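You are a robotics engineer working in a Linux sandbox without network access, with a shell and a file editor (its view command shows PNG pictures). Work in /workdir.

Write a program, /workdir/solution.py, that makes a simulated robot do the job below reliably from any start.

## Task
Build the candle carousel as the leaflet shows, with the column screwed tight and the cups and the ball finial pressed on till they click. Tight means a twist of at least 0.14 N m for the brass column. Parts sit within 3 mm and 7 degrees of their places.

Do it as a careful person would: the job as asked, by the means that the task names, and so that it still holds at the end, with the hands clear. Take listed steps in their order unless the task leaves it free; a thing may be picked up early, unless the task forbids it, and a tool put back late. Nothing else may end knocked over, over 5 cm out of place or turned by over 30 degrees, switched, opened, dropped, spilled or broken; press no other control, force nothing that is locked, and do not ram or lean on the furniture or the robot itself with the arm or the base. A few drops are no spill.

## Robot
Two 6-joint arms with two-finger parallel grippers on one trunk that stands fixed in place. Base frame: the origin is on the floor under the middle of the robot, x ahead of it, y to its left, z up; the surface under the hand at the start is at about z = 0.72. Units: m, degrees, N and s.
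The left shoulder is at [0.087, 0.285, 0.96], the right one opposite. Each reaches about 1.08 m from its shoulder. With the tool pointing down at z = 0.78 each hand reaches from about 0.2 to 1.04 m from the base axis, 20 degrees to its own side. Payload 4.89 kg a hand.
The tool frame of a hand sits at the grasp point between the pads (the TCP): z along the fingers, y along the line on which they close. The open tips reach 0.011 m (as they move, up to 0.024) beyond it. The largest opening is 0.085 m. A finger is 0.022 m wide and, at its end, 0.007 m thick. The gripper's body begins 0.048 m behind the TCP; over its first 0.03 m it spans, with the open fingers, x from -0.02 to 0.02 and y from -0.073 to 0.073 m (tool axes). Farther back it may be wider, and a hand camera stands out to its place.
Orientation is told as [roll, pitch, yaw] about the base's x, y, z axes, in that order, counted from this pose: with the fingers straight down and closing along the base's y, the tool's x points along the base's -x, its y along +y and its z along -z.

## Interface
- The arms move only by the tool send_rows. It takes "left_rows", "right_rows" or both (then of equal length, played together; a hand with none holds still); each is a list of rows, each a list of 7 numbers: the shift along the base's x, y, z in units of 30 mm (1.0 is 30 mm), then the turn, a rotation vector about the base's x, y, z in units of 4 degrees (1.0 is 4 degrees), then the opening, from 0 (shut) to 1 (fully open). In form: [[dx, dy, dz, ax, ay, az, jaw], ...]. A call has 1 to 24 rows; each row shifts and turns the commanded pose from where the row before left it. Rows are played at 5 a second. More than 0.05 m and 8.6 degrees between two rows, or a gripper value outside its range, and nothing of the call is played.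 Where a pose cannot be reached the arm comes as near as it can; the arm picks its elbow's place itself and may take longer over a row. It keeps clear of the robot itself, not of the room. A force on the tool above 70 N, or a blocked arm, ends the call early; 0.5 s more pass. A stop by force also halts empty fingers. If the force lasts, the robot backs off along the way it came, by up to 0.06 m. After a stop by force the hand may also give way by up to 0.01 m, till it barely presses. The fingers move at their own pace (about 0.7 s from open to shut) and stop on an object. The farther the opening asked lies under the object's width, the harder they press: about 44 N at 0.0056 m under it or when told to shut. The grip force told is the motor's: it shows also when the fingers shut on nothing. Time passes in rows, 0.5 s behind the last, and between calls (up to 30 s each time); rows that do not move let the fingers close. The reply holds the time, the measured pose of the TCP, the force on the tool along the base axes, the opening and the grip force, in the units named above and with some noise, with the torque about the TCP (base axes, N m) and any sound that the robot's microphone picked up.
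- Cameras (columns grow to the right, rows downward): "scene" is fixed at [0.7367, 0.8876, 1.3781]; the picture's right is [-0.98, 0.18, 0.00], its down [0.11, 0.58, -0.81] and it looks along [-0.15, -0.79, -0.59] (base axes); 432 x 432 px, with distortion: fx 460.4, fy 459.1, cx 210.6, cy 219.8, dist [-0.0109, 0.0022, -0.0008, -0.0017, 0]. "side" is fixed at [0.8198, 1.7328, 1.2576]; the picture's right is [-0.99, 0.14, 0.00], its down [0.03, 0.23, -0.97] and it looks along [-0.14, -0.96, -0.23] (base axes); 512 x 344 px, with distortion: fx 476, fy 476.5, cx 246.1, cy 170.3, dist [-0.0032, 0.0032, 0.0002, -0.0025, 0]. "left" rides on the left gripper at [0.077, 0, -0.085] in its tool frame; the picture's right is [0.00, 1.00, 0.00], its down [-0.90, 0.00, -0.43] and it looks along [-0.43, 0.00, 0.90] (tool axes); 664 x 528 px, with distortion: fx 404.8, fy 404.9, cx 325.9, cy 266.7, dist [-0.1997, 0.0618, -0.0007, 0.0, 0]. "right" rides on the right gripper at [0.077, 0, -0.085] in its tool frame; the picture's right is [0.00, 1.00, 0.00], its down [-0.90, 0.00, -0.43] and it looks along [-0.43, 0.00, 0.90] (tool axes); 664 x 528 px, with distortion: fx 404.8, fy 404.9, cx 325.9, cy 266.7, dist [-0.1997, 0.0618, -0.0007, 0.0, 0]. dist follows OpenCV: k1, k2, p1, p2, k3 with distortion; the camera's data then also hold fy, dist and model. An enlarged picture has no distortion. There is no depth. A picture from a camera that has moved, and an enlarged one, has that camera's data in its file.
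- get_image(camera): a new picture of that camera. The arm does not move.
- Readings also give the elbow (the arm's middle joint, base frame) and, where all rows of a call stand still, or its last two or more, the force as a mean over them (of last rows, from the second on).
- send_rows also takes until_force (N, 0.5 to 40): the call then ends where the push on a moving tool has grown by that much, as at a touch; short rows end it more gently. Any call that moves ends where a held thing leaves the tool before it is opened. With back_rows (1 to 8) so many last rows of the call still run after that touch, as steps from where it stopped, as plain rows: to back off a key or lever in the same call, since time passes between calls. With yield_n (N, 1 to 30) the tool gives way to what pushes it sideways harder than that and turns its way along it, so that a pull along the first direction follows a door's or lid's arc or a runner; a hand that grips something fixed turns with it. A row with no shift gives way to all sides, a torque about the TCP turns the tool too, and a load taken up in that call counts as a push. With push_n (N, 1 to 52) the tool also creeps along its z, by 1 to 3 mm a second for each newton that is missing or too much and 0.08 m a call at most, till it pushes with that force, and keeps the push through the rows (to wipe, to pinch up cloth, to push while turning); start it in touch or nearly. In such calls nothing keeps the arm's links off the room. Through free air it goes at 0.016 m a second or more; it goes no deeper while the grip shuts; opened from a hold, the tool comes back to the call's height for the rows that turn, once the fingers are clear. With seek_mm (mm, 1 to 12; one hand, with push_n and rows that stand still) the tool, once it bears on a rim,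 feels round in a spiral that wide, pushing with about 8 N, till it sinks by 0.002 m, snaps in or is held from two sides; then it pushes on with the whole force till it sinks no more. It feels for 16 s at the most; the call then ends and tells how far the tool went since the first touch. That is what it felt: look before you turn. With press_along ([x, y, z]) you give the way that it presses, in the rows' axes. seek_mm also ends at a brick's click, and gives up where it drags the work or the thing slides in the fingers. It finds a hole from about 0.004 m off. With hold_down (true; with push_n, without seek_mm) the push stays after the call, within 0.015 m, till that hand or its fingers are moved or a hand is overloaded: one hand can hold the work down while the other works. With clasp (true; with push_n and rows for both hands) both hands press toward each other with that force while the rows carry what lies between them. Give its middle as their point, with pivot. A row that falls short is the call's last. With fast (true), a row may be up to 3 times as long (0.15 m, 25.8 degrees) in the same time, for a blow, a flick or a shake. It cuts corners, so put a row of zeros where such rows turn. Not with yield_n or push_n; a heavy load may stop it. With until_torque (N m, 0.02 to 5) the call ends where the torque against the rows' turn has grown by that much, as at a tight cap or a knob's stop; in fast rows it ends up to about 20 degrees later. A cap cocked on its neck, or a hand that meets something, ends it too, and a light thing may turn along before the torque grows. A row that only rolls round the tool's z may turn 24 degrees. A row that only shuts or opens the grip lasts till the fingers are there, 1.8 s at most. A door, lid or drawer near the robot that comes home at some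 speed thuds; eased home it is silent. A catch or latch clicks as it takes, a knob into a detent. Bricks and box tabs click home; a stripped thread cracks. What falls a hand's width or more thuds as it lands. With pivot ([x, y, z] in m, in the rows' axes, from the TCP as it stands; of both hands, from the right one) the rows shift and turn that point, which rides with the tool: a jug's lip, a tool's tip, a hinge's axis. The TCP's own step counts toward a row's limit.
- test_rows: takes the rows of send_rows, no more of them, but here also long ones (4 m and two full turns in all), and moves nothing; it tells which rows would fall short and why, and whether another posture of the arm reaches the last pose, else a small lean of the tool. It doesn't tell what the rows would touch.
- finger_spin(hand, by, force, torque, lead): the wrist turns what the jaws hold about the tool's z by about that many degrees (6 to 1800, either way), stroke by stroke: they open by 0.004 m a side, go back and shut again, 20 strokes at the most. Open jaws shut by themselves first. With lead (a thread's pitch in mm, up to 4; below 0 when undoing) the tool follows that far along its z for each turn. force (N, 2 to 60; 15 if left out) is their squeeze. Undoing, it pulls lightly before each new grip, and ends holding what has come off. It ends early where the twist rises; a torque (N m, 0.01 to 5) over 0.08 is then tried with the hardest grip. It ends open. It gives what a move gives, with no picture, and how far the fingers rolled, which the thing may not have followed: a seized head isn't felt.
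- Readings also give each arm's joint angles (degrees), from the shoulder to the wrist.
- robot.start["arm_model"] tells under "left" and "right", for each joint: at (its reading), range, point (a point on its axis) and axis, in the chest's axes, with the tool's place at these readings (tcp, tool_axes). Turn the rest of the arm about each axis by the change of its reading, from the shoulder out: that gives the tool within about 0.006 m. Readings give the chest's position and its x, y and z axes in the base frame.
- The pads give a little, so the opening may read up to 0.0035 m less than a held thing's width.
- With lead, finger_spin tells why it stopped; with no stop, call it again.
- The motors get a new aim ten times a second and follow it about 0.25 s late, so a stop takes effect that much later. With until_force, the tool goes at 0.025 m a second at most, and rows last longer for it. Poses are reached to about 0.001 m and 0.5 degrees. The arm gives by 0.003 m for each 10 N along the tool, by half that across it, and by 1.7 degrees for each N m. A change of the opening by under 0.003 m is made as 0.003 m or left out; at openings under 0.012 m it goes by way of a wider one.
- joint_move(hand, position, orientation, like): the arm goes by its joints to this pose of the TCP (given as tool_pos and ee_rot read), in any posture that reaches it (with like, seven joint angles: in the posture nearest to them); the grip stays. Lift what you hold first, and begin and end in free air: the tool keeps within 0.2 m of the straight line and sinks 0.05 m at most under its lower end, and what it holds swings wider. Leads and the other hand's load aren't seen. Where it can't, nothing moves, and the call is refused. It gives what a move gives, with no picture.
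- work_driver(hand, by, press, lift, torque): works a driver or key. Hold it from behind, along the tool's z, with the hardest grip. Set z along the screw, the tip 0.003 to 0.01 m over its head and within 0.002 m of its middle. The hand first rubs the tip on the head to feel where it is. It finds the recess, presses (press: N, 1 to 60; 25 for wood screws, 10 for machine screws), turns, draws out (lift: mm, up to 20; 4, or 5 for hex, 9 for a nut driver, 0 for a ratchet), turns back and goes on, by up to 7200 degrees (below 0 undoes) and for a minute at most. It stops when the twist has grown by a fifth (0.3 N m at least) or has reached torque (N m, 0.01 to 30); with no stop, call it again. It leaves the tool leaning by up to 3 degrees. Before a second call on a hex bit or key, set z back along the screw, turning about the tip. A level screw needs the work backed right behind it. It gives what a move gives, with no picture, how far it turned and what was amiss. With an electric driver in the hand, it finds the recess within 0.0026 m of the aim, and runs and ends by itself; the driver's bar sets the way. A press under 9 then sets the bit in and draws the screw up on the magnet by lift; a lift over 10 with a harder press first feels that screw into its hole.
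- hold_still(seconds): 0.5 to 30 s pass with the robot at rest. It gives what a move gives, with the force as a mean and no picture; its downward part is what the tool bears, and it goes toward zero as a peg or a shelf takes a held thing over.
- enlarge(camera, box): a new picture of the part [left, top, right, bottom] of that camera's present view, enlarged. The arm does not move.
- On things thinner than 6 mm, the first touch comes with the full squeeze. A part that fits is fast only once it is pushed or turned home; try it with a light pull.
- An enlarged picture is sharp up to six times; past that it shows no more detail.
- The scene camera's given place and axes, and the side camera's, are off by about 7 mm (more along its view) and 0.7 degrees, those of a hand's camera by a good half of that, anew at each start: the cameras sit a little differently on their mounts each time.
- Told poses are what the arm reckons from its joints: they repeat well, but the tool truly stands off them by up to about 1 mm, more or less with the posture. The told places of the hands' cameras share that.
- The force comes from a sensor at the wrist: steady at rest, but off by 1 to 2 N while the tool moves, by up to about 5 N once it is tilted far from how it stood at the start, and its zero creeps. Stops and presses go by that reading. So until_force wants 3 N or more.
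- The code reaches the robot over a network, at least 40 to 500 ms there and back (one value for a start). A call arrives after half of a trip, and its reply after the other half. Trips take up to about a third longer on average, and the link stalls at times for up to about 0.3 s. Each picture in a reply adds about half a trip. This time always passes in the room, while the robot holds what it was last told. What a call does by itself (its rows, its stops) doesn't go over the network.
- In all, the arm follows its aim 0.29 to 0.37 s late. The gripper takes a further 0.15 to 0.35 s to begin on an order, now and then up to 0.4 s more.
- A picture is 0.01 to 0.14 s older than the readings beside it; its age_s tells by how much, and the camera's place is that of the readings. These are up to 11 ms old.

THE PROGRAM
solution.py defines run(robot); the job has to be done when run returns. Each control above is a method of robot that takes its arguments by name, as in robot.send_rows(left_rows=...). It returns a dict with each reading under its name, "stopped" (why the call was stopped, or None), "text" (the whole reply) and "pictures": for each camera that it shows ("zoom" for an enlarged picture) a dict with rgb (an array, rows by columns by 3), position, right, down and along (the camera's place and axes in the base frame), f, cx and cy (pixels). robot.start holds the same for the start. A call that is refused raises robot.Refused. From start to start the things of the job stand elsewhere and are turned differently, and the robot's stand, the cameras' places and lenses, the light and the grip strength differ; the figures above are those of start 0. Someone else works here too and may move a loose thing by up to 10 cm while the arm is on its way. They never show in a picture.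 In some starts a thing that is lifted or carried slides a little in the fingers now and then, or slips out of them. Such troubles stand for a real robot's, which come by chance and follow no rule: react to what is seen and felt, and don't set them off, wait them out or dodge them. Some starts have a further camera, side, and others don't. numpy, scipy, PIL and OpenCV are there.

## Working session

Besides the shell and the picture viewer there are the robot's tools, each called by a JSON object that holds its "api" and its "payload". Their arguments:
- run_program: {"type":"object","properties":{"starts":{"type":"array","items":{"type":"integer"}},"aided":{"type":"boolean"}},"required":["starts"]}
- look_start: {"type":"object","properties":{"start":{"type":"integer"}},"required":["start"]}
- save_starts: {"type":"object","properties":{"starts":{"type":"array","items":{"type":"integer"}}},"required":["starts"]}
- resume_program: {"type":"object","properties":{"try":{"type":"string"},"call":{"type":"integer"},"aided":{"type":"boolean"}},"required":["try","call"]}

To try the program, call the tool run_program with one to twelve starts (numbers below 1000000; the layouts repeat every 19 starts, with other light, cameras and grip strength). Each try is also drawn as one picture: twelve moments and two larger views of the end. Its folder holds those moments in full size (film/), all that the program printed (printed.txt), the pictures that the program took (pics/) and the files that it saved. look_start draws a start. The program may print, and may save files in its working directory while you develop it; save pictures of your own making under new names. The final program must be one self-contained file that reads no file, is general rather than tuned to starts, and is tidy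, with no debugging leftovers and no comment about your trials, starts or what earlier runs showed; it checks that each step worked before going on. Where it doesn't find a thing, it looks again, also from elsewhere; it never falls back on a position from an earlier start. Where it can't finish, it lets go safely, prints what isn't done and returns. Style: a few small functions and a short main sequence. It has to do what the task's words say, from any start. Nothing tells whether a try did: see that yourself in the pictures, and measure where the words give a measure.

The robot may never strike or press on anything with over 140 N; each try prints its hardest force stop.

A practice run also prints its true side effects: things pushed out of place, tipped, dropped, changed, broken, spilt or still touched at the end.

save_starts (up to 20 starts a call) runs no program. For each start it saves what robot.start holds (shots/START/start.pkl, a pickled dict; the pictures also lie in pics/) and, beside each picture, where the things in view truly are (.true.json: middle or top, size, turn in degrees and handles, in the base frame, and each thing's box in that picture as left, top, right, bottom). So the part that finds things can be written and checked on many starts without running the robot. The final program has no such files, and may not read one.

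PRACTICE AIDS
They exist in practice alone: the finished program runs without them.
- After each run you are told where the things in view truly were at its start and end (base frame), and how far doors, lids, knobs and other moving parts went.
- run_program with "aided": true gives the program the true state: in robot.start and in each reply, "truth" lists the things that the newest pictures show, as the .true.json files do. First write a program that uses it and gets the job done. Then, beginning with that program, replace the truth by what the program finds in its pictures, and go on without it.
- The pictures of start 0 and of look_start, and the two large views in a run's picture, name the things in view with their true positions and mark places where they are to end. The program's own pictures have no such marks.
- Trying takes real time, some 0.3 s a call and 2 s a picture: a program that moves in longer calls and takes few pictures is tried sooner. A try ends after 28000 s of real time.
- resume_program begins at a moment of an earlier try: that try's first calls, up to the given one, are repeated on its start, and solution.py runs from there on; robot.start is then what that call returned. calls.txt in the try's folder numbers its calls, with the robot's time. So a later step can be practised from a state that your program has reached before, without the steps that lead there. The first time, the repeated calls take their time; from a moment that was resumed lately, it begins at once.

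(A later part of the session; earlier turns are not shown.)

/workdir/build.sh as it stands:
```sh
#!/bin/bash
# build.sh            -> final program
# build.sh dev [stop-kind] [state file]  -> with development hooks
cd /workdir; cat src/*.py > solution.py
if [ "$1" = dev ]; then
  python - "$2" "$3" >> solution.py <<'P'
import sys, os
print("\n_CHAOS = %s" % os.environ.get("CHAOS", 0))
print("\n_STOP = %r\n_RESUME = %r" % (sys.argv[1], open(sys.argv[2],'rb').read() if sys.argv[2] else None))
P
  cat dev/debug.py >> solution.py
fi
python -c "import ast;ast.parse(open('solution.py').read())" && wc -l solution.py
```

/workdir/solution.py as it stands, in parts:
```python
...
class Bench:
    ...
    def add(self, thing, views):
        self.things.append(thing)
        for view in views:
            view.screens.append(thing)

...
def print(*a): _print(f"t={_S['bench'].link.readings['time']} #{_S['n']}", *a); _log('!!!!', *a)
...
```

```bash
cd /workdir; cat src/e_bench*
```

```text
# ---------------------------------------------------------------- keeping track of the bench

STANCES = np.array([turn(Z, yaw) @ turn(Y, pitch) @ turn(X, roll) @ DOWN
                    for yaw, pitch, roll in grid(range(0, 360, 15), range(-45, 31, 15), (-20, 0, 20))])
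GAZE = np.array([-0.27, 0, 0.963])
SWEEPS = ((0, 0, 15), (-0.08, 0, 30), (0.05, 50, 0), (0, -50, -10))
FIXTURES = (PARTS_TRAY, VANE_TRAY, LEAFLET)


class Bench:
    """The two hands, and what is known of the things before them."""

    def __init__(self, robot):
        self.link = Link(robot)
        self.hands = [Hand(self.link, side) for side in HANDS]
        self.active, self.base = self.hands[0], Thing(BASE, np.eye(4))
        self.things, self.lost, self.frame = [], [], np.eye(4)
        self.sweeps, self.sides = itertools.cycle(SWEEPS), itertools.cycle(((-70, 70), (-20, 130), (20, -130)))

    def all(self, *kinds):
        return [thing for thing in self.things if thing.kind in kinds]

    def loose(self, *kinds):
        return [thing for thing in self.all(*kinds) if not thing.host]

    def fitted(self, *kinds):
        return [thing for thing in self.all(*kinds) if thing.host]

    def missing(self, kind):
        return KIT[kind] - len(self.all(kind))

    def open_seats(self, kind):
        """The (host, seat) pairs that still wait for a part of this kind."""
        host_kind, seats = SEATS[kind][:2]
        return [(host, seat) for host in ([self.base] if host_kind is BASE else self.fitted(host_kind)) for seat in seats
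                if not any(part.host is host and norm((part.seat - seat)[:2, 3]) < 4 * MM for part in self.all(kind))]

    def under_fan(self, point):
        """Tells whether a hand that reaches for this point would come close to the fitted vanes."""
        return norm((point - self.base.spot)[:2]) < 0.21

    def forget(self, thing):
        self.things.remove(thing)
        self.lost.append(thing)
        for guest in [part for part in self.things if part.host is thing]:
            self.forget(guest)

    def add(self, thing, views):
        self.things.append(thing)
        for view in views:
            view.screens.append(thing)

    # -------- moving about and looking

    def other(self, hand):
        return self.hands[hand is self.hands[0]]

    def obstacles(self, hand, without=None, other_joints=PARKED):
        clouds = [thing.cloud for thing in self.things if thing not in (hand.held, without)]
        points = np.vstack([BEAM, self.other(hand).arm.cloud(other_joints), *clouds])
        return points[points[:, 2] > TABLE + 1 * MM]

    def park(self, hand):
        if np.abs(hand.joints - PARKED).max() > 3:
            hand.travel(hand.hops(PARKED), self.obstacles(hand, other_joints=self.other(hand).joints))

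    def go(self, hand, tool):
        """Brings a hand to a pose, with the other out of its way."""
        self.park(self.other(hand))
        self.active = hand
        goal, points = hand.arm.solve(tool), self.obstacles(hand)
        hand.travel([*(hand.low_roads(goal, points, self.frame) if hand.held else ()), *hand.hops(goal)], points)

    def snap(self, points, margin):
        return self.active.snap(points, margin, self.things)

    def look(self, point, distance, radius, yaw, pitch=15, hands=None):
        """A picture of a point from so far away, with the tool as nearly at this yaw and pitch as it can be."""
        wanted, options = (turn(Z, yaw) @ turn(Y, pitch) @ DOWN)[:3, :3], []
        for hand in hands or ([self.active] if self.active.held else self.hands):
            tools = pose(point) @ STANCES @ pose(-distance * GAZE - hand.mount[:3, 3])
            joints, axes = hand.arm.solve(tools), tools[:, :3, :3]
            costs = (strain(joints) + angle(axes @ GAZE, wanted @ GAZE) + 0.2 * angle(axes[..., 1], wanted[:, 1])
                     + 40 * norm(point - hand.arm.shoulder) + 5 * (hand is not self.active))
            points = self.obstacles(hand)
            free = (k for k in np.argsort(costs)
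                    if np.isfinite(costs[k]) and hand.room(joints[k], points, 85, hand.held) > 25)
            options += [(costs[k], hand, tools[k]) for k in itertools.islice(free, 1)]
        if not options:
            raise Trouble("no hand can look at a place")
        _, hand, tool = min(options, key=lambda option: option[0])
        hand.opening = 0 if hand.held else 85
        self.go(hand, tool)
        return self.snap([point], radius / MM)

    def sweep(self):
        """Pictures all along the bench, each time from another side."""
        ahead, yaw, pitch = next(self.sweeps)
        places = [moved(self.frame, (ahead, y, 0)) for y in (-0.35, -0.18, 0, 0.18, 0.35)]
        if norm(places[0] - self.active.pose[:3, 3]) > norm(places[-1] - self.active.pose[:3, 3]):
            places.reverse()
        return [self.look(place, 0.37, 0.22, heading(self.frame[:3, 0]) + yaw, pitch) for place in places]

    # -------- finding things

    def ground(self, points):
        """The height of what a loose thing would lie on at these points; nan off the work area."""
        heights = np.where((np.abs(moved(inv(self.frame), points)[:, :2]) < (0.25, 0.6)).all(1), TABLE, np.nan)
        for thing in self.all(*FIXTURES, BASE):
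            local, shape = moved(inv(thing.place), points)[:, :2], thing.kind.shape
            inside = ((local > shape.points.min(0)[:2]) & (local < shape.points.max(0)[:2])).all(1)
            if thing.kind is BASE:
                inside = norm(local, axis=1) < 80 * MM
            heights[inside] = TABLE + {BASE: 20, LEAFLET: np.nan}.get(thing.kind, 8) * MM
        return heights

    def confirm(self, thing, views, *sigmas, axes=np.eye(3)):
        """Corrects a thing's pose by the pictures; tells whether it is there."""
        score, place = locate(thing, views, *sigmas, axes=axes)
        if score > SURE:
            thing.place = place
        return score > SURE

    def track(self, host, view):
        """Corrects where the carousel stands, and how its hub is turned, by a picture of one of its parts."""
        spin = {BASE: 3, HUB: 5}.get(host.kind, 0.02)
        score, place = locate(host, [view], *[(2 * k, 2 * k, 0.02, 0.02, 0.02, spin * k) for k in (1, 4)])
        if score < (0.22 if host is self.base else 0.3):
            raise Trouble(f"the {host.kind.name} is no longer where it was")
        self.base.place = pose((place - host.place)[:3, 3]) @ self.base.place
        host.place = place

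    def overlaps(self, thing):
        tree = cKDTree(thing.cloud)
        return any(np.isfinite(tree.query(other.cloud, distance_upper_bound=3 * MM)[0]).mean() > 0.15
                   for other in self.all(*KIT))

    def examine(self, kind, point, radius, views):
        """Looks closely, from two sides, for a part that may lie in any way near a point."""
        def ground(points):
            return np.where(norm((points - point)[:, :2], axis=1) < radius, self.ground(points), np.nan)

        point = np.r_[point[:2], TABLE + 20 * MM]
        close = [self.look(point, 0.3, radius + kind.shape.radius, heading(self.frame[:3, 0]) + yaw, -5)
                 for yaw in next(self.sides)]
        found = [(FOUND, None)]
        for rests in kind.rests, kind.props:
            if max(score for score, _ in found) < CERTAIN:
                found += [(score, thing) for score, thing in search(kind, rests, close, ground, self.all(*KIT), 12)
                          if not self.overlaps(thing)]
        _, thing = max(found, key=lambda find: find[0])
        if thing:
            self.add(thing, views)

    def find_racked(self, views):
        for tray in self.all(*RACKS):
            kind, homes = RACKS[tray.kind]
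            for thing in (Thing(kind, tray.place @ home) for home in homes if self.missing(kind)):
                fits = [locate(thing, [view], (2, 2, 0.1, 0.3, 0.3, 1)) for view in views_of(thing.spot, views)]
                score, thing.place = max(fits, key=lambda found: found[0], default=(0, thing.place))
                if score > FOUND and not self.overlaps(thing):
                    self.add(thing, views)

    def find_loose(self, kind, views):
        """Searches for the missing parts of a kind. Doubtful finds, and the places where one was lost,
        get a closer look."""
        leads, found = [(0.35, part.spot, 0.08) for part in self.lost if part.kind is kind], []
        plain = 1 if leads else 0.45
        for rank, rest in enumerate(kind.rests):
            if sum(score > 0.45 for score, _ in found) < self.missing(kind):
                more = search(kind, [rest], views, self.ground, self.all(*KIT), 5 + 3 * self.missing(kind))
                found = distinct(found + [(score - 0.05 * rank, thing) for score, thing in more])
        for score, thing in found[:self.missing(kind) + 2]:
            if score > plain and self.missing(kind) and not self.overlaps(thing):
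                self.add(thing, views)
            elif score > 0.22 and not self.overlaps(thing):
                leads.append((score, thing.spot, 0.025))
        for _, point, radius in sorted(leads, key=lambda lead: -lead[0]):
            if self.missing(kind):
                with suppress(Trouble):
                    self.examine(kind, point, radius, views)
        self.lost = [part for part in self.lost if self.missing(part.kind)]

    def find_base(self, views):
        """Finds the base; of the four turns in which it looks the same, it gets that nearest to its last one."""
        for view in views:
            del view.screens[1:]
        kind = BASE_WITH_CUPS if len(self.fitted(CUP)) > 1 else BASE
        found = [find for view in views
                 for find in search(kind, kind.rests, [view], lambda points: TABLE + 0 * self.ground(points), [], 3)]
        score, base = max(found, key=lambda find: find[0], default=(0, None))
        if score < 0.2:
            raise Trouble("the base is not in sight")
        place = base.place
        quarters = round(heading((inv(place) @ self.base.place)[:3, 0]) / 90)
        self.base.place = pose([*place[:2, 3], TABLE]) @ turn(Z, heading(place[:3, 0]) + 90 * quarters)

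    def find_fixtures(self, views):
        for view in views:
            del view.screens[1:]
        yaws = heading(self.frame[:3, 0]) + np.arange(-20, 21, 2)
        trays, frame = find_trays(views, yaws)
        score, place = match_plan(LEAFLET, views, yaws, lambda points: (
            np.abs(moved(inv(frame), points)[:, :2] - (0.2, 0)) < (0.15, 0.5)).all(1))
        self.frame, fixtures = frame, trays + [Thing(LEAFLET, place)] * int(score > 0.4)
        for thing in fixtures:
            thing.place = fit(thing, thing.place, views, spring((10, 10, 0.02, 0.01, 0.01, 3)), (8, 5, 3, 2, 1))
            self.things = [other for other in self.things if other.kind is not thing.kind] + [thing]

    def calibrate(self, hand):
        """Finds out how the hand's camera sits on its mount, and where the base is."""
        centre = moved(self.base.place, (0, 0, 0.02))
        away = heading(centre - hand.arm.shoulder)
        hand.mount_error = np.eye(4)
        views = [self.look(centre, 0.27, 0.11, away + yaw, pitch, [hand])
                 for yaw, pitch in ((-60, -15), (0, 15), (60, -15))]
        self.find_base(views[1:2])
        hand.mount_error = calibrate(self.base, views)
        if min(agreement(self.base, self.base.place, [view]) for view in views) < 0.3:
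            raise Trouble(f"the {hand.side} camera's views of the base disagree")

    def take_stock(self, views):
        """Finds the fixtures and the loose parts in pictures of the whole bench."""
        self.find_fixtures(views)
        for view in views:
            view.screens[1:] = self.things
        for part in self.loose(*KIT):
            if all(locate(part, [view], (2, 2, 0.1, 0.3, 0.3, 2))[0] < SURE for view in views_of(part.spot, views)):
                self.forget(part)
        for view in views:
            view.screens[1:] = self.things
        self.find_racked(views)
        for kind in KIT:
            self.find_loose(kind, views)

    def get_bearings(self):
        """Finds the base, calibrates the cameras on it, and takes stock."""
        pictures = [self.link.robot.start["pictures"][name] for name in ("scene", *HANDS)]
        self.frame = find_trays([View(picture, camera_of(picture)) for picture in pictures], range(0, 360, 10))[1]
        self.things = [Thing(LEAFLET, self.frame @ shift(110, y)) for y in (-400, 0, 400)]
        for hand in self.hands:
            hand.mount_error = np.eye(4)
        views = self.sweep()
        self.find_fixtures(views)
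        self.find_base(views)
        self.things.append(self.base)
        for hand in (self.active, self.other(self.active)):
            self.calibrate(hand)
        for view in views:
            view.camera = view.camera @ view.hand.mount_error
        self.take_stock(views)

    # -------- checking the carousel

    def check_seat(self, part, views):
        """Tells whether a part is seen in its seat (True), is not in it (False), or can't be made out (None).
        A part that is seen askew or standing high becomes a loose one."""
        fits = [locate(part, [view], (1, 1, 0.3, 1, 1, 1), (2, 2, 5, 5, 5, 2)) for view in views]
        if any(score > SURE and norm((place - part.place)[:3, 3]) < 3.5 * MM and angle(place[:3, 2], Z) < 6.5
               for score, place in fits):
            return True
        score, place = max(fits, key=lambda found: found[0])
        if score > 0.45:
            part.host, part.doubt, part.place = None, 2, place
            return False
        hidden = max(len(view.edges(part, part.place)[0]) for view in views) < 60
        return None if score > 0.2 or hidden else False

    def inspect(self):
        """Looks the carousel over from two sides, and notes which parts really sit in it."""
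        centre = moved(self.base.place, (0, 0, 0.09))
        views = [self.look(centre, 0.33, 0.13, heading(self.frame[:3, 0]) + yaw, -20) for yaw in (-70, 70)]
        for view, host in itertools.product(views, self.fitted(HUB) or [self.base]):
            with suppress(Trouble):
                self.track(host, view)
        for kind in KIT:
            if sum(part.fast for part in self.fitted(kind)) == KIT[kind]:
                continue
            for part in self.fitted(kind):
                if self.check_seat(part, views) is False and part.host:
                    self.forget(part)
            for host, seat in self.open_seats(kind):
                part = Thing(kind, seat @ shift(z=SEATS[kind][3]), host)
                if self.missing(kind) and (self.check_seat(part, views) or not part.host):
                    self.add(part, views)

    def survey(self):
        """Finds everything anew."""
        views = self.sweep()
        self.find_base(views)
        self.inspect()
        self.take_stock(views)


def distinct(found):
    """The best of each group of finds that lie at one spot, the best first."""
    kept = []
    for score, thing in sorted(found, key=lambda find: -find[0]):
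        if all(norm(thing.spot - other.spot) > 15 * MM for _, other in kept):
            kept.append((score, thing))
    return kept
```

```bash
cd /workdir; cat src/f_steps*
```

```text
# ---------------------------------------------------------------- choosing grips

HOVER, LIFT = 24, 35
AWKWARD = 130

# A way to take a thing. The hold is the tool's pose in the thing's frame, once the pads have squared it up;
# the tool comes down at the approach.
Plan = namedtuple("Plan", "cost hand thing hold approach width", defaults=(None,) * 5)


def agape(width):
    """How far the fingers are opened round a part of this width."""
    return np.clip(width + 8, 14, 85)


@cache
def holds(kind, spare):
    """Ways to grip a part: a cost, the tool's pose in the part's frame, and the width."""
    found = []
    for rank, (handle, width, reach) in enumerate(HANDLES[kind] + SPARE_HANDLES[kind] * spare):
        for tilt, aside in grid(range(-180, 180, 10), (0, -6, 6, -9, 9)):
            sine, cosine = np.sin(np.radians(tilt)), np.cos(np.radians(tilt))
            depths = [depth for depth in range(3, 21) if depth * cosine + 11 * abs(sine) - aside * sine <= reach]
            for depth in {3, 5, 8, *depths[-1:]}.intersection(depths[:1] if abs(aside) > 6 else depths):
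                tool = handle @ turn(Y, tilt) @ DOWN @ shift(aside, 0, depth - fingertip(width))
                if room_around(shift(z=2000) @ tool, gripper_boxes(round(width + 3)), kind.cloud + (0, 0, 2)) > 0.5:
                    found.append((20 * rank + 20 * (depth < 4) + 60 / depth + aside ** 2 / 8, tool, width))
    return sorted(found, key=lambda hold: hold[0] + 20 * hold[1][2, 2])


def spins(kind, place):
    """The turns about a part's axis that leave its grips as they are; one of them has the pads level."""
    if kind is VANE:
        return np.eye(4)[None]
    level = heading(place[2, :2]) if angle(place[:3, 2], Z) > 3 else 0
    return np.array([turn(Z, level + degrees) for degrees in range(0, 360, 15)])


def leans(thing):
    """Turns about a lying vane's stem, with their cost, by which the closing pads may right it."""
    if thing.kind is not VANE or abs(thing.place[2, 1]) < 0.2:
        return [(0, np.eye(4))]
    way = -np.sign(thing.place[2, 1])
    return [(1.5 * degrees, shift(z=6) @ turn(X, way * degrees) @ shift(z=-6)) for degrees in (0, 10, 20, 30)]


def easiest(hand, tools, lift, width, points, near, limit=np.inf):
    """The cost and the index of the pose at which a hand can best open, shut, back off and lift."""
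    ways = np.array([tools, tools @ shift(z=-30), tools @ shift(z=-60), shift(z=lift) @ tools])
    joints = hand.arm.solve(ways)
    costs = (strain(joints).max(0) + angle(tools[:, :3, 2], -Z) ** 2 / 60
             + 0.04 * np.nan_to_num(np.abs(joints[0] - near).max(-1)))
    best = limit, None
    for k in np.argsort(costs):
        if costs[k] >= best[0]:
            break
        room = room_around(tools[k], gripper_boxes(round(width)), points[:0])
        for step in joints[:, k]:
            if room > 1:
                room = min(room, hand.room(step, points, agape(width)))
        cost = costs[k] + 4 * max(7 - room, 0) + 0.3 * max(20 - room, 0)
        if room > 1 and cost < best[0]:
            best = cost, k
    return best


def plan(bench, things, goals, lift, limit=np.inf, spare=False):
    """The cheapest way to take one of the things to one of the goals."""
    best = Plan(limit)
    for thing, hand in itertools.product(things if goals else [], (bench.active, bench.other(bench.active))):
        points, turns = bench.obstacles(hand, thing), spins(thing.kind, thing.place)
        ends = np.vstack([goal @ spins(thing.kind, goal) for goal in goals])
        for (lean_cost, lean), (hold_cost, hold, width) in itertools.product(leans(thing), holds(thing.kind, spare)):
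            cost, approaches = lean_cost + hold_cost + 8 * (hand is not bench.active), lean @ turns @ hold
            least = angle(ends[:, :3, :3] @ hold[:3, 2], -Z).min() ** 2 / 60
            if cost + least >= min(best.cost, 200) or (lean_cost and width > 2):
                continue
            pick_cost, k = easiest(hand, thing.place @ approaches, LIFT, width, points, hand.joints,
                                   best.cost - cost - least)
            if k is not None:
                near = hand.arm.solve(thing.place @ approaches[k])
                put_cost, j = easiest(hand, ends @ hold, lift, width, points, near, best.cost - cost - pick_cost)
                if j is not None:
                    best = Plan(cost + pick_cost + put_cost, hand, thing, turns[k] @ hold, approaches[k], width)
    return best


def free_places(bench, part, attitude):
    """Poses in which a part may be put down in this attitude, on even ground and clear of all else; the best first."""
    yaws = range(0, 360, 45) if attitude[2, 2] < 1 else [0]
    rests = np.array([turn(Z, yaw) @ part.kind.resting(pose(axes=attitude[:3, :3])) for yaw in yaws])
    places = np.vstack([bench.frame @ shift(x, y) @ rests for x, y in grid(range(-60, 61, 20), range(-360, 361, 20))])
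    outline = part.kind.cloud[::len(part.kind.cloud) // 30]
    outline = outline + 10 * MM * unit(outline - part.kind.shape.middle)
    points = outline @ places[:, :3, :3].transpose(0, 2, 1) + places[:, None, :3, 3]
    heights = bench.ground(points.reshape(-1, 3)).reshape(len(places), -1)
    others = np.vstack([other.cloud for other in bench.things if other is not part])
    room = cKDTree(others[others[:, 2] > TABLE + 10 * MM, :2]).query(points[..., :2])[0].min(1)
    places[:, 2, 3] += heights[:, 0] - TABLE
    found = []
    for k in np.argsort(0.05 * norm(places[:, :3, 3] - part.spot, axis=1) - room):
        if (np.ptp(heights[k]) == 0 and room[k] > 8 * MM and not bench.under_fan(places[k, :3, 3])
                and all(np.abs(places[k] - place).max() > 0.07 for place in found)):
            found.append(places[k])
    return found[:5 + 2 * len(yaws)]


def stopovers(bench, part, rest, goals, lift):
    """Poses in which a part could be put to rest so that it is easy to take it to a goal from there."""
    before, handy = part.place, []
    for part.place in free_places(bench, part, rest):
        if len(handy) < 4 and plan(bench, [part], goals, lift, 0.9 * AWKWARD).hand:
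            handy.append(part.place)
    part.place = before
    return handy


# ---------------------------------------------------------------- handling parts

def close_on(bench, way):
    hand, thing, name = way.hand, way.thing, way.thing.kind.name
    view = bench.snap(thing.corners, 10)
    if not bench.confirm(thing, [view], (3, 3, thing.doubt, 2 * thing.doubt, 2 * thing.doubt, 3), (7, 7, 1, 3, 3, 12)):
        raise Trouble(f"the {name} is no longer where it was")
    tool = thing.place @ way.approach
    hand.move(tool @ shift(z=-35))
    hand.feel(tool)
    if norm(step_between(hand.pose, tool)[:3]) > 2.5 * MM:
        raise Trouble(f"the fingers met something beside the {name}")
    hand.set_jaws(0)
    if abs(hand.width - way.width) > min(3, 0.55 * way.width):
        raise Trouble(f"the fingers missed the {name}")


def pick_up(bench, way):
    hand = way.hand
    hand.opening = agape(way.width)
    bench.go(hand, way.thing.place @ way.approach @ shift(z=-60))
    try:
        close_on(bench, way)
    except Trouble:
        bench.forget(way.thing)
        raise
    hand.held, hand.grip, hand.span = way.thing, inv(way.hold), way.width
    hand.rise(LIFT)


def measure_grip(bench, hand):
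    """Looks how the held part sits between the pads; it may have slid along them."""
    part, doubt = hand.held, hand.held.doubt
    shown = part.corners[part.kind.shape.points[:, 0] < 37 * MM]
    sigmas = (0.5 + doubt, 0.4, doubt, 0.5, 0.5 + doubt, 0.8), (3, 0.5, 4, 1, 8, 2)
    if not bench.confirm(part, [bench.snap(shown, 8)], *sigmas, axes=hand.pose[:3, :3]):
        raise Trouble(f"the {part.kind.name} is not in the fingers as it was taken")
    hand.grip = inv(hand.pose) @ part.place


def tool_for(hand, goal):
    """The tool's pose that has the held part at the goal; a round part keeps its turn about its axis."""
    if hand.held.kind is not VANE:
        axis = hand.held.place[:3, 2]
        upright = turn(unit(np.cross(axis, goal[:3, 2])), angle(axis, goal[:3, 2]))
        goal = pose(goal[:3, 3], (upright @ hand.held.place)[:3, :3])
    return goal @ inv(hand.grip)


def carry(bench, hand, goals, lift):
    """Takes the held part to a height above the handiest goal; returns the index of that goal."""
    tools = np.reshape([goal @ spins(hand.held.kind, goal) for goal in goals], (-1, 4, 4)) @ inv(hand.grip)
    _, k = easiest(hand, tools, lift, hand.span, bench.obstacles(hand), hand.joints)
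    if k is None:
        raise Trouble(f"the {hand.held.kind.name} can't be brought to its place in this grip")
    bench.go(hand, shift(z=lift) @ tools[k])
    return k * len(goals) // len(tools)


def let_go(hand):
    hand.relax()
    hand.held = None
    hand.set_jaws(agape(hand.width + 2))
    hand.move(hand.pose @ shift(z=-60))


def put_down(bench, hand, places):
    part, place = hand.held, places[carry(bench, hand, places, LIFT)]
    with suppress(Trouble):
        measure_grip(bench, hand)
    hand.feel(shift(z=-2) @ tool_for(hand, place), 4)
    let_go(hand)
    part.place, part.doubt = place, 1


def move_to(bench, part, places, limit=np.inf):
    """Puts a part down at one of the places, if the cost of that is within the limit; tells if it did."""
    way = plan(bench, [part], places, LIFT, limit, spare=True)
    if way.hand:
        pick_up(bench, way)
        put_down(bench, way.hand, places)
    return bool(way.hand)


def move_over(bench, part, goals, lift, limit=np.inf):
    """Puts a part to rest where it is easier to take."""
    rests = sorted((rest for rest in part.kind.rests if rest[2, 2] > -0.1), key=lambda rest: -rest[2, 2])
    return any(move_to(bench, part, stopovers(bench, part, rest, goals, lift), limit) for rest in rests)


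def turn_over(bench, part):
    """Puts a part down as far toward upright as the hand can turn it, and finds it again where it comes to rest."""
    roll = turn(X, -30 * (part.kind is VANE))
    for pitch in (pitch for pitch in (30, 55, 70, 90, 115) if pitch < angle(part.place[:3, 2], Z) - 25):
        ways = (pitch, -pitch) if part.kind is VANE else (pitch,)
        if move_to(bench, part, [place for way in ways for place in free_places(bench, part, turn(Y, way) @ roll)]):
            bench.forget(part)
            bench.find_loose(part.kind, [])
            return True
    return False


def fetch(bench, kind, goals, lift):
    """Picks up the handiest part of a kind; those that the fan will cover go first.
    If it lies awkwardly, it is only put down in a better way for now."""
    parts = sorted(bench.loose(kind), key=lambda part: -part.place[2, 2])
    if not parts:
        raise Trouble(f"no loose {kind.name} is in sight")
    for choice in [part for part in parts if kind is VANE and bench.under_fan(part.spot)], parts:
        way = plan(bench, choice, goals, lift)
        if way.cost > AWKWARD and any(move_over(bench, part, goals, lift, way.cost) for part in choice):
            return
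        if way.hand:
            pick_up(bench, way)
            return
    if not any(turn_over(bench, part) for part in parts):
        for part in parts:
            bench.forget(part)
        raise Trouble(f"there is no way to grip the {kind.name}")


def clear_finial(bench):
    """Stands the finial aside if it lies where the fan would be in the hand's way."""
    goals = [host.place @ seat for host, seat in bench.open_seats(FINIAL)]
    for finial in bench.loose(FINIAL):
        if bench.under_fan(finial.spot):
            move_over(bench, finial, goals, SEATS[FINIAL][2] + HOVER)


def insert(hand, goal, depth, proud):
    """Lowers the held part into its seat. Where it meets the rim, it tries again a little aside."""
    tool = tool_for(hand, goal)
    aside = np.array([unit(np.cross(tool[:3, 1], Z)), unit(tool[:3, 1] * (1, 1, 0))]) * 0.8 * MM

    def seated():
        return (hand.pose - tool)[2, 3] / MM < proud + min(3.5, (depth - proud) / 2)

    for hop in sorted(grid(range(-3, 4), range(-1, 2)), key=lambda hop: norm(hop * (1, 1.6)))[:13]:
        aim = pose(hop @ aside) @ tool
        if not hand.feel(shift(z=depth + 3) @ aim):
            hand.feel(shift(z=-4) @ aim)
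        if not seated():
            hand.press(10)
        if seated():
            return
        hand.relax()
        hand.rise(depth + 3 - (hand.pose - tool)[2, 3] / MM)
    raise Trouble(f"the {hand.held.kind.name} does not go into its seat")


def place_part(bench, kind):
    """Brings one part of a kind to an open seat, and looks whether it stays there."""
    seats, (depth, proud) = bench.open_seats(kind), SEATS[kind][2:]
    goals = [host.place @ seat for host, seat in seats]
    if not bench.active.held:
        if kind is HUB:
            clear_finial(bench)
        fetch(bench, kind, goals, depth + HOVER)
    hand, part = bench.active, bench.active.held
    if not part:
        return
    host, seat = seats[carry(bench, hand, goals, depth + HOVER)]
    measure_grip(bench, hand)
    bench.track(host, bench.snap(host.corners, 8))
    snaps = bench.link.snaps
    insert(hand, host.place @ seat, depth, proud)
    let_go(hand)
    spin = turn(Z, heading((inv(host.place @ seat) @ part.place)[:3, 0]) * (kind is HUB))
    part.fast = bench.link.snaps > snaps
    part.host, part.seat = host, seat @ spin @ shift(z=0 if part.fast else proud)
    if not bench.check_seat(part, [bench.snap(part.corners, 10)]):
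        raise Trouble(f"the {kind.name} is not seen in its seat")


# ---------------------------------------------------------------- making parts fast

def come_over(bench, part, height, opening):
    """Brings the handier hand upright over a fitted part; returns the hand, and the tool's pose that has
    the fingertips at that height (mm) of the part."""
    stands = spins(part.kind, part.place) @ shift(z=height) @ DOWN @ shift(z=-fingertip(opening))
    options = [(easiest(hand, part.place @ stands, 60, opening, bench.obstacles(hand, part), hand.joints), hand)
               for hand in bench.hands]
    (_, k), hand = min(options, key=lambda option: option[0][0] + 10 * (option[1] is not bench.active))
    if k is None:
        raise Trouble(f"no hand can reach the {part.kind.name}")
    hand.opening = opening
    bench.go(hand, shift(z=part.kind.height - height + LIFT) @ part.place @ stands[k])
    bench.track(part, bench.snap(part.corners, 10))
    return hand, part.place @ stands[k]


def press_home(bench, part):
    """Presses on a cup or the finial with the shut fingertips, ever harder, till it clicks.
    One that twice bears the whole push without a click, at the height of its seat, was home already."""
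    snaps = bench.link.snaps
    for _ in range(2):
        hand, tool = come_over(bench, part, part.kind.height, 0)
        hand.move(shift(z=8) @ tool)
        hand.feel(shift(z=-6) @ tool)
        for force in (15, 24, 32, 39, 46, 52):
            if bench.link.snaps == snaps and abs((hand.pose - tool)[2, 3]) < 6 * MM:
                hand.press(force)
        height = (hand.pose - tool)[2, 3] / MM + SEATS[part.kind][3]
        hand.relax()
        hand.rise(LIFT)
        if bench.link.snaps > snaps:
            return
    if abs(height) > 1.5:
        raise Trouble(f"the {part.kind.name} does not click home")


def wind_back(hand, point):
    """Opens the fingers round the column and stands the hand upright at a point, ready for a whole stroke."""
    hand.relax()
    hand.set_jaws(30)
    hand.roll(-150 - hand.arm.sign * hand.joints[5])
    tool = pose(point) @ turn(Z, heading(-hand.pose[:3, 0])) @ DOWN
    hand.feel(tool)


def screw_tight(bench, column):
    """Screws the column down stroke by stroke, pressing a little so that the base stays.
    The last degrees go slowly, with the palm on the spindle, which leaves the pads' whole hold for the twist."""
    hand, _ = come_over(bench, column, 110, 30)
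    for _ in range(10):
        wind_back(hand, moved(column.place, (0, 0, 0.136)))
        hand.set_jaws(0)
        if hand.roll(300, push_n=12, until_torque=0.1) or hand.twist > 0.08:
            wind_back(hand, moved(column.place, (0, 0, 0.127)))
            hand.feel(shift(z=-20) @ hand.pose, 5)
            hand.set_jaws(0)
            for _ in range(20):
                hand.roll(2, push_n=20)
                if hand.twist > 0.21:
                    let_go(hand)
                    hand.rise(20)
                    return
    raise Trouble("the column does not come tight")


def make_fast(bench, part):
    (screw_tight if part.kind is COLUMN else press_home)(bench, part)
    part.fast, part.seat = True, part.seat @ shift(z=-SEATS[part.kind][3])


# ---------------------------------------------------------------- the job

def back_off(bench):
    """Gets the working hand clear after a mishap, and notes a part that it has lost."""
    hand = bench.active
    if hand.held and abs(hand.width - hand.span) > min(3, 0.55 * hand.span):
        bench.forget(hand.held)
        hand.held = None
    if hand.held:
        hand.relax()
        hand.rise(LIFT)
    else:
        let_go(hand)


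def lay_aside(bench):
    """Puts a part that is still held down on free ground, in one of its rests or else as it is held."""
    part = bench.active.held
    if part:
        attitudes = (*(rest for rest in part.kind.rests if rest[2, 2] > -0.1), part.place)
        put_down(bench, bench.active, [place for way in attitudes for place in free_places(bench, part, way)])


def recover(bench, failures):
    with suppress(Trouble):
        back_off(bench)
    if bench.active.held:
        bench.find_base([bench.look(bench.base.spot, 0.42, 0.25, heading(bench.frame[:3, 0]))])
        if failures == 1:
            return
        lay_aside(bench)
    bench.survey()


def next_step(bench):
    """What the leaflet asks for next, as a function to call; None when all is built."""
    for kind in KIT:
        for part in bench.fitted(kind):
            if SEATS[kind][3] and not part.fast:
                return partial(make_fast, bench, part)
        if bench.open_seats(kind):
            return partial(place_part, bench, kind)
    return None


def build(bench):
    """Works through the leaflet, and looks everything over after a mishap and at the end."""
    failures, inspected = int(any(bench.missing(kind) for kind in KIT)), False
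    for _ in range(80):
        try:
            if failures:
                recover(bench, failures)
            step = next_step(bench)
            if not step and inspected:
                return
            (step or bench.inspect)()
            failures, inspected = 0, not step
        except Trouble as trouble:
            print(f"Trouble: {trouble}.")
            failures += 1
            if failures > 6:
                return


def finish(bench):
    """Lets go, takes the hands away, and tells what is not done."""
    for action in (lay_aside, lambda bench: bench.park(bench.active)):
        with suppress(Trouble):
            action(bench)
    left = {kind.name: count - sum(part.fast or not SEATS[kind][3] for part in bench.fitted(kind))
            for kind, count in KIT.items()}
    undone = ", ".join(f"{count} x {name}" for name, count in left.items() if count)
    print(f"Not done: {undone}." if undone else "The carousel is built.")


def run(robot):
    bench = Bench(robot)
    for _ in range(3):
        try:
            bench.get_bearings()
        except Trouble as trouble:
            print(f"Trouble: {trouble}.")
        else:
            build(bench)
            break
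    finish(bench)
```

```bash
cd /workdir; cat dev/debug.py; cat dev/tp.py; cat dev/show.sh; ls dev
```

```text
# ---- development hooks (not part of the final program)
import pickle as _pk, time as _time, os as _os, traceback as _tb
np.set_printoptions(precision=2, suppress=True, linewidth=200)
_S = dict(n=0, views=0, bench=None)
_KINDS = {k.name: k for k in (*KIT, BASE, VANE_TRAY, PARTS_TRAY, LEAFLET)}
_out = open('log.txt', 'w', buffering=1)
_print = print
def _log(*a): _print(*a, file=_out)
def print(*a): _print(f"t={_S['bench'].link.readings['time']} #{_S['n']}", *a); _log('!!!!', *a)
_call = Link.call
def _logged(self, control, **a):
    r = _call(self, control, **a); _S['n'] += 1
    opts = {k: v for k, v in a.items() if not k.endswith('_rows') and k != 'press_along'}
    extra = {k: v for k, v in r.items() if not k.startswith(('left', 'right', 'chest', 'time', 'text', 'stopped', 'pictures'))}
    if control != 'enlarge' and (opts or r.get('stopped') or extra):
        side = a.get('hand') or next((k[:-5] for k in a if k.endswith('_rows')), 'left')
        why = (r.get('stopped') or '').replace('the force on the tool changed by as much as was asked', 'touch').split(';')[0].replace('stopped in ', '')
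        _log(f"    #{_S['n']} t={r.get('time')} {opts} p={r.get(side + '_tool_pos')} F={r.get(side + '_force')} Tz={r.get(side + '_ft_torque')[2]} w={r.get(side + '_width')} {extra or ''} {why[:200]}")
    if 'thud' in str(extra) or 'crack' in str(extra): print('heard', extra)
    return r
Link.call = _logged
_snap = Hand.snap
def _saved(self, points, margin, screens):
    v = _snap(self, points, margin, screens); _S['views'] += 1; v.number = _S['views']
    _pk.dump(dict(rgb=cv2.imencode('.png', v.rgb)[1], f=v.f, cx=v.centre[0], cy=v.centre[1], camera=v.camera, tool=self.pose, width=self.width, side=self.side,
                  screens=[(t.kind.name, t.place) for t in v.screens[1:]], call=_S['n']), open(f'view{v.number:03d}.pkl', 'wb'))
    return v
Hand.snap = _saved
def _overlay(v, thing, place, name):
    im = np.ascontiguousarray(v.rgb[..., ::-1])
    for p in v.edges(thing, place)[1][::2]:
        cv2.circle(im, tuple((p * 16).astype(int)), 14, (255, 255, 0), -1, cv2.LINE_AA, 4)
    cv2.imwrite(name + '.jpg', im)
_locate = locate
def locate(thing, views, *sigmas, axes=np.eye(3)):
    t = _time.process_time(); a, p = _locate(thing, views, *sigmas, axes=axes)
    c = pose(thing.kind.shape.middle); d = step_between(thing.place @ c, p @ c)
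    _log(f"   v{views[0].number} {thing.kind.name} a={a:.2f} d={d[:3] @ axes / MM} r={np.degrees(d[3:] @ axes)} at={p[:3, 3] * 1e3} {_time.process_time() - t:.1f}s")
    _overlay(views[0], thing, p, f'o{views[0].number:03d}_{thing.kind.name}')
    return a, p
_pick = pick_up
def pick_up(bench, way):
    _log(f"  pick {way.thing.kind.name} cost {way.cost:.0f} {way.hand.side} at {way.thing.spot * 1e3} part tilt {angle(way.thing.place[:3, 2], Z):.0f} doubt {way.thing.doubt} tool tilt {angle((way.thing.place @ way.approach)[:3, 2], -Z):.0f} hold tilt {angle(way.hold[:3, 2], -Z):.0f} lean {angle(way.hold[:3, 1], way.approach[:3, 1]):.0f} cpu={_time.process_time():.0f}")
    _pick(bench, way)
_insert = insert
def insert(hand, goal, depth, proud):
    tool = tool_for(hand, goal); n = _S['n']; _insert(hand, goal, depth, proud); _log('  inserted, left', (hand.pose - tool)[:3, 3] / MM, 'calls', _S['n'] - n)
    if _S['n'] - n > 5: print('insert', hand.held.kind.name, 'calls', _S['n'] - n)
def _state(b):
    return dict(n=_S['n'], views=_S['views'], frame=b.frame, active=b.hands.index(b.active), hands=[(h.mount, h.mount_error, h.opening, h.lens, h.picture_size) for h in b.hands],
                things=[(t.kind.name, t.seat, b.things.index(t.host) if t.host else None, t.doubt, t.fast) for t in b.things])
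def _restore(b, s):
    b.frame, b.active = s['frame'], b.hands[s['active']]; _S['n'], _S['views'] = s['n'], s['views']
    for h, d in zip(b.hands, s['hands']): h.mount, h.mount_error, h.opening, h.lens, h.picture_size = d
    b.things = [Thing(_KINDS[d[0]], d[1]) for d in s['things']]
    for t, d in zip(b.things, s['things']): t.host, t.doubt, t.fast = None if d[2] is None else b.things[d[2]], d[3], d[4]
    b.base = b.all(BASE)[0]; next(b.sweeps)
def _stock(b):
    _log('stock: missing', {k.name: b.missing(k) for k in KIT if b.missing(k)}, 'base', b.base.place[:3, 3] * 1e3, 'fitted', len(b.fitted(*KIT)), 'cpu %.0f' % _time.process_time())
    for t in b.loose(*KIT): _log('      ', t.kind.name, t.spot * 1e3, 'tilt %.0f' % angle(t.place[:3, 2], Z), t.doubt)
    if any(b.missing(k) for k in KIT): print('missing', {k.name: b.missing(k) for k in KIT if b.missing(k)})
_bear = Bench.get_bearings
def _bearings(self):
    _S['bench'] = self
    if _RESUME: return _restore(self, _pk.loads(_RESUME))
    _bear(self); _stock(self)
    _log([np.r_[step_between(np.eye(4), h.mount_error)[:3] / MM, np.degrees(step_between(np.eye(4), h.mount_error)[3:])] for h in self.hands])
Bench.get_bearings = _bearings
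_search = search
def search(kind, rests, views, ground, known, tries):
    t = _time.process_time(); f = _search(kind, rests, views, ground, known, tries)
    if views and kind in KIT: _log(f"   search {kind.name} x{len(rests)} v{views[0].number}+{len(views)}:", *['%.2f%s' % (s, np.r_[th.spot * 1e3, angle(th.place[:3, 2], Z), th.doubt].round().astype(int)) for s, th in distinct(f)[:4]], '%.0fs' % (_time.process_time() - t))
    return f
_examine = Bench.examine
def _examined(self, kind, point, radius, views):
    _log('  examine', kind.name, (point * 1e3).round(), radius); _examine(self, kind, point, radius, views)
Bench.examine = _examined
_rng = np.random.default_rng()
_command = Hand.command
def _chaos(self, rows, **options):
    if _CHAOS and self.held and not options and len(rows) > 2 and _S.get('drop', 0) > 0:
        k = _S['drop']; _S['drop'] -= len(rows)
        if k <= len(rows):
            rows = [[*r, (i >= k - 1) * min(self.width + 8, 85) / 85] for i, r in enumerate(rows[:k + 3])]
            self.link.call('send_rows', **{self.side + '_rows': rows + [[0] * 6 + [rows[-1][6]]]}); self.held.place = self.pose @ self.grip
            self.link.call('send_rows', **{self.side + '_rows': [[0] * 7]}); _S['drop'] = 0
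            return 'CHAOS dropped the %s at %s' % (self.held.kind.name, (self.held.spot * 1e3).round())
    return _command(self, rows, **options)
Hand.command = _chaos
_close = close_on
def close_on(bench, way):
    _close(bench, way); _S['drop'] = int(_rng.integers(2, 26)) if _rng.random() < _CHAOS else 0
_survey = Bench.survey
def _surveyed(self): _survey(self); _stock(self)
Bench.survey = _surveyed
_next = next_step
def next_step(bench):
    step = _next(bench); name = 'end' if not step else step.args[1].name if step.func is place_part else 'fast ' + step.args[1].kind.name
    if not bench.active.held: _pk.dump(_state(bench), open(f"state{_S['n']:04d}.pkl", 'wb'))
    _log(f"== {name} call {_S['n']} t={bench.link.readings['time']} cpu={_time.process_time():.0f}")
    if name == _STOP: raise SystemExit
    return step
_run = run
def run(robot):
    if _RESUME:
        pic = dict(rgb=np.zeros((528, 664, 3), 'u1'), f=1., cx=0., cy=0., position=np.zeros(3), right=X, down=Y, along=Z)
        robot.start['pictures'] = {h: pic for h in HANDS}
    try: _run(robot)
    except SystemExit: pass
    except Exception: print(_tb.format_exc()[-300:]); _log(_tb.format_exc())
exec(open('/workdir/dev/common.py').read())
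import time
OUT=[]; PATHS=[]
def setj(h,j,width=None):
    h.link.readings[h.side+'_joint angles']=list(np.insert(j,2,0))
    if width is not None: h.link.readings[h.side+'_width']=width*MM
Hand.pose=property(lambda h:h.arm.frames(h.joints)[0])
def _follow(h,path):
    if h.held and len(path)>1:
        w=np.array([(p@h.grip)[:3,3] for p in path]); PATHS.append((h.held.kind.name,w))
        if os.environ.get('ROADS'): OUT[-1]+=f" ({len(path)} top{(w[:,2].max()-max(w[0,2],w[-1,2]))*1e3:.0f} len{norm(np.diff(w,axis=0),axis=1).sum()/norm(w[0]-w[-1]):.1f})"
    j=h.arm.solve(path[-1]); assert np.isfinite(j).all(); setj(h,j)
    if h.held: h.held.place=h.pose@h.grip
Hand.follow=_follow
def pick_up(b,way):
    p=way.thing; tilt=angle(p.place[:3,2],Z); lean=angle(way.hold[:3,1],way.approach[:3,1]); tt=angle((p.place@way.approach)[:3,2],-Z)
    OUT.append(f"{p.kind.name[:3]}{'' if tilt<5 else '/%d'%tilt}:{way.hand.side[0]}{way.cost:.0f}"+(f" t{tt:.0f}h{angle(way.hold[:3,2],-Z):.0f}l{lean:.0f}" if tilt>5 else '')+(' BLADE' if p.kind is VANE and way.width>5 else ''))
    h=way.hand; h.opening=agape(way.width); setj(h,h.joints,h.opening)
    b.go(h,p.place@way.approach@shift(z=-60))
    setj(h,h.arm.solve(shift(z=LIFT)@p.place@way.approach),way.width)
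    h.held,h.grip,h.span=p,inv(way.hold),way.width; p.place=h.pose@h.grip
def _leave(h,place):
    setj(h,h.arm.solve(tool_for(h,place)@shift(z=-60)),agape(h.span)); h.held=None
def put_down(b,hand,places):
    p=hand.held; place=places[carry(b,hand,places,LIFT)]; _leave(hand,place); p.place=place; OUT[-1]+=' >'
def simulate(b,label):
    """Plans the whole job offline."""
    OUT.clear(); PATHS.clear()
    for h in b.hands: setj(h,PARKED,85)
    while True:
        step=next_step(b)
        if not step: break
        if step.func is make_fast:
            p=step.args[1]; p.fast=True; p.seat=p.seat@shift(z=-SEATS[p.kind][3]); continue
        kind=step.args[1]; seats=b.open_seats(kind); goals=[h.place@s for h,s in seats]; lift=SEATS[kind][2]+HOVER
        t=time.process_time()
        try:
            if kind is HUB: clear_finial(b)
            fetch(b,kind,goals,lift)
            if not b.active.held: continue
            h=b.active; p=h.held; k=carry(b,h,goals,lift)
        except Trouble as e: OUT.append(f'TROUBLE {e}'); break
        _leave(h,goals[k]); p.host,p.seat=seats[k]; p.seat=p.seat@shift(z=SEATS[kind][3])
        if time.process_time()-t>9: OUT[-1]+=f' [{time.process_time()-t:.0f}s]'
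    print(label,'; '.join(OUT),flush=True)
if __name__=='__main__':
    for run in sys.argv[1:]:
        b=FakeBench(run)
        if os.environ.get('FRESH'):
            b.things=[t for t in b.things if t.kind not in KIT]; n=b.s['views']-10; b.find_parts(sweep_views(run,b,range(n,n+5)))
        simulate(b,run)
#!/bin/bash
# show.sh run from-pattern to-pattern
awk "/$2/,/$3/" /workdir/runs/$1/log.txt | grep -v "settle\|{'until_force': 6}.*w=[0-9.]*  $" | sed "s/'until_force'/uf/; s/'push_n'/push/; s/([a-z]* hand)//; s/ [0-9.]*s$//; s/  */ /g; s/ at=.*//" | cut -c1-${4:-150}
cal0.py
col0.py
common.py
cor0.pkl
corall.pkl
corall.py
debug.py
ed.py
exp1.py
exp2.py
fix0.py
fix1.py
griperr.py
k0.py
lib0.py
look0.py
meas0.py
mont.py
ortho0.py
ov.py
ov2.py
rect.py
rect2.py
rect3.py
shapefit.py
show.sh
t.py
tc.py
tp.py
ts0.py
ts1.py
```

```bash
cd /workdir; ./build.sh dev none; python - <<'P'
import ast,builtins,sys
src=open('/workdir/solution.py').read(); t=ast.parse(src)
names=set(dir(builtins))
for n in ast.walk(t):
    if isinstance(n,(ast.FunctionDef,ast.ClassDef)): names.add(n.name)
    elif isinstance(n,ast.Name) and isinstance(n.ctx,ast.Store): names.add(n.id)
    elif isinstance(n,ast.arg): names.add(n.arg)
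    elif isinstance(n,ast.alias): names.add((n.asname or n.name).split('.')[0])
    elif isinstance(n,ast.ExceptHandler) and n.name: names.add(n.name)
print({n.id for n in ast.walk(t) if isinstance(n,ast.Name) and isinstance(n.ctx,ast.Load)}-names)
P
```

```text
1803 solution.py
set()
```

{"api": "run_program", "payload": {"starts": [57]}}

```text
start 57: the program ran to its end; ended at 1049 s after 449 calls; force stops 0; side effects: none; picture: runs/022_start57/film.png
truly, at the start (base frame, m): carousel base middle [0.65, 0.071, 0.737], turned -134.0 degrees; chime candle middle [0.927, 0.238, 0.771], turned -130.0 degrees; chime candle middle [0.891, 0.196, 0.771], turned -130.0 degrees; chime candle middle [0.855, 0.153, 0.771], turned -130.0 degrees; chime candle middle [0.818, 0.11, 0.771], turned -130.0 degrees; fan hub middle [0.689, 0.253, 0.737], turned -55.0 degrees; fan vane middle [0.481, -0.019, 0.752], turned -45.0 degrees; fan vane middle [0.438, -0.063, 0.752], turned -45.0 degrees; fan vane middle [0.394, -0.107, 0.752], turned -45.0 degrees; fan vane middle [0.578, -0.078, 0.731], turned 11.0 degrees; fan vane middle [0.387, -0.206, 0.727], turned 98.0 degrees; fan vane middle [0.473, -0.186, 0.752], turned -45.0 degrees; brass column middle [0.81, 0.33, 0.812], turned -130.0 degrees; candle cup middle [0.918, 0.336, 0.735], turned 137.0 degrees; candle cup middle [0.839, 0.24, 0.743], turned -130.0 degrees; candle cup middle [0.802, 0.198, 0.743], turned -130.0 degrees
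truly, at the end (base frame, m): carousel base middle [0.649, 0.07, 0.737], turned -129.0 degrees; chime candle middle [0.593, 0.065, 0.794], turned -114.0 degrees; chime candle middle [0.655, 0.014, 0.794], turned -129.0 degrees; chime candle middle [0.705, 0.076, 0.794], turned -174.0 degrees; chime candle middle [0.644, 0.127, 0.794], turned -145.0 degrees; fan hub middle [0.65, 0.07, 0.884], turned -84.0 degrees; fan vane middle [0.702, 0.047, 0.895], turned -24.0 degrees; fan vane middle [0.655, 0.013, 0.895], turned -84.0 degrees; fan vane middle [0.603, 0.037, 0.895], turned -144.0 degrees; fan vane middle [0.696, 0.104, 0.895], turned 36.0 degrees; fan vane middle [0.597, 0.094, 0.895], turned 156.0 degrees; fan vane middle [0.644, 0.127, 0.895], turned 96.0 degrees; brass column middle [0.649, 0.07, 0.824], turned -160.0 degrees; candle cup middle [0.593, 0.065, 0.755], turned 111.0 degrees; candle cup middle [0.706, 0.076, 0.755], turned -169.0 degrees; candle cup middle [0.655, 0.014, 0.755], turned 144.0 degrees
t=600.2 #283 Trouble: the fingers missed the vane.
t=705.9 #312 Trouble: the fingers missed the vane.
t=965.3 #417 insert vane calls 12
t=1049.1 #449 The carousel is built.
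```

```bash
cd /workdir; grep -n "pick \|!!!!\|examine\|stock\|^== " runs/022_start57/log.txt | cut -c1-170 | sed -n 18,80p
```

```text
138:  pick candle cost 9 left at [818.9  111.48 771.  ] part tilt 0 doubt 0.3 tool tilt 0 hold tilt 0 lean 0 cpu=58
147:== candle call 196 t=416.5 cpu=59
148:  pick candle cost 8 left at [855.66 153.59 771.  ] part tilt 0 doubt 0.3 tool tilt 0 hold tilt 0 lean 0 cpu=59
157:== candle call 210 t=440.9 cpu=60
158:  pick candle cost 10 left at [890.62 197.71 771.  ] part tilt 0 doubt 0.3 tool tilt 0 hold tilt 0 lean 0 cpu=61
167:== candle call 224 t=467.0 cpu=62
168:  pick candle cost 12 left at [927.89 239.39 771.  ] part tilt 0 doubt 0.3 tool tilt 10 hold tilt 10 lean 0 cpu=62
177:== hub call 239 t=496.7 cpu=63
178:  pick finial cost 97 left at [579.7  181.23 731.  ] part tilt 82 doubt 0.3 tool tilt 42 hold tilt 40 lean 0 cpu=67
183:  pick hub cost 15 left at [688.57 254.01 746.09] part tilt 0 doubt 0.3 tool tilt 0 hold tilt 0 lean 0 cpu=69
192:== vane call 264 t=553.2 cpu=70
193:  pick vane cost 39 left at [495.28 -33.79 755.36] part tilt 3 doubt 0.3 tool tilt 3 hold tilt 0 lean 0 cpu=71
202:== vane call 278 t=581.3 cpu=72
203:  pick vane cost 100 left at [597.36 -71.41 728.2 ] part tilt 37 doubt 2 tool tilt 7 hold tilt 31 lean 0 cpu=81
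206:!!!! Trouble: the fingers missed the vane.
253:  examine vane [597. -76. 728.] 0.025
255:stock: missing {} base [649.37  71.67 720.  ] fitted 11 cpu 134
262:== vane call 307 t=687.2 cpu=134
263:  pick vane cost 93 left at [596.41 -75.   729.49] part tilt 38 doubt 2 tool tilt 15 hold tilt 41 lean 0 cpu=143
266:!!!! Trouble: the fingers missed the vane.
312:  examine vane [607. -92. 729.] 0.025
314:stock: missing {} base [649.42  71.76 720.  ] fitted 11 cpu 186
321:== vane call 336 t=794.3 cpu=186
322:  pick vane cost 67 left at [606.08 -90.22 729.28] part tilt 39 doubt 2 tool tilt 27 hold tilt 10 lean 10 cpu=188
331:== vane call 350 t=824.7 cpu=191
332:  pick vane cost 41 left at [ 408.14 -121.37  755.37] part tilt 3 doubt 0.3 tool tilt 3 hold tilt 0 lean 0 cpu=193
341:== vane call 365 t=854.9 cpu=193
342:  pick vane cost 45 left at [451.76 -77.55 755.37] part tilt 3 doubt 0.3 tool tilt 3 hold tilt 0 lean 0 cpu=195
351:== vane call 379 t=884.3 cpu=196
352:  pick vane cost 45 left at [ 488.41 -199.68  755.36] part tilt 3 doubt 0.3 tool tilt 3 hold tilt 0 lean 0 cpu=196
361:== vane call 394 t=916.4 cpu=199
362:  pick vane cost 91 right at [ 381.5 -186.4  726.3] part tilt 34 doubt 0.3 tool tilt 17 hold tilt 0 lean 20 cpu=202
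376:!!!! insert vane calls 12
378:== finial call 420 t=969.1 cpu=203
379:  pick finial cost 27 left at [824.24 333.8  752.  ] part tilt 0 doubt 1 tool tilt 0 hold tilt 0 lean 0 cpu=206
388:== fast finial call 436 t=1008.0 cpu=208
392:== end call 444 t=1019.8 cpu=208
417:== end call 448 t=1030.6 cpu=222
418:!!!! The carousel is built.
```

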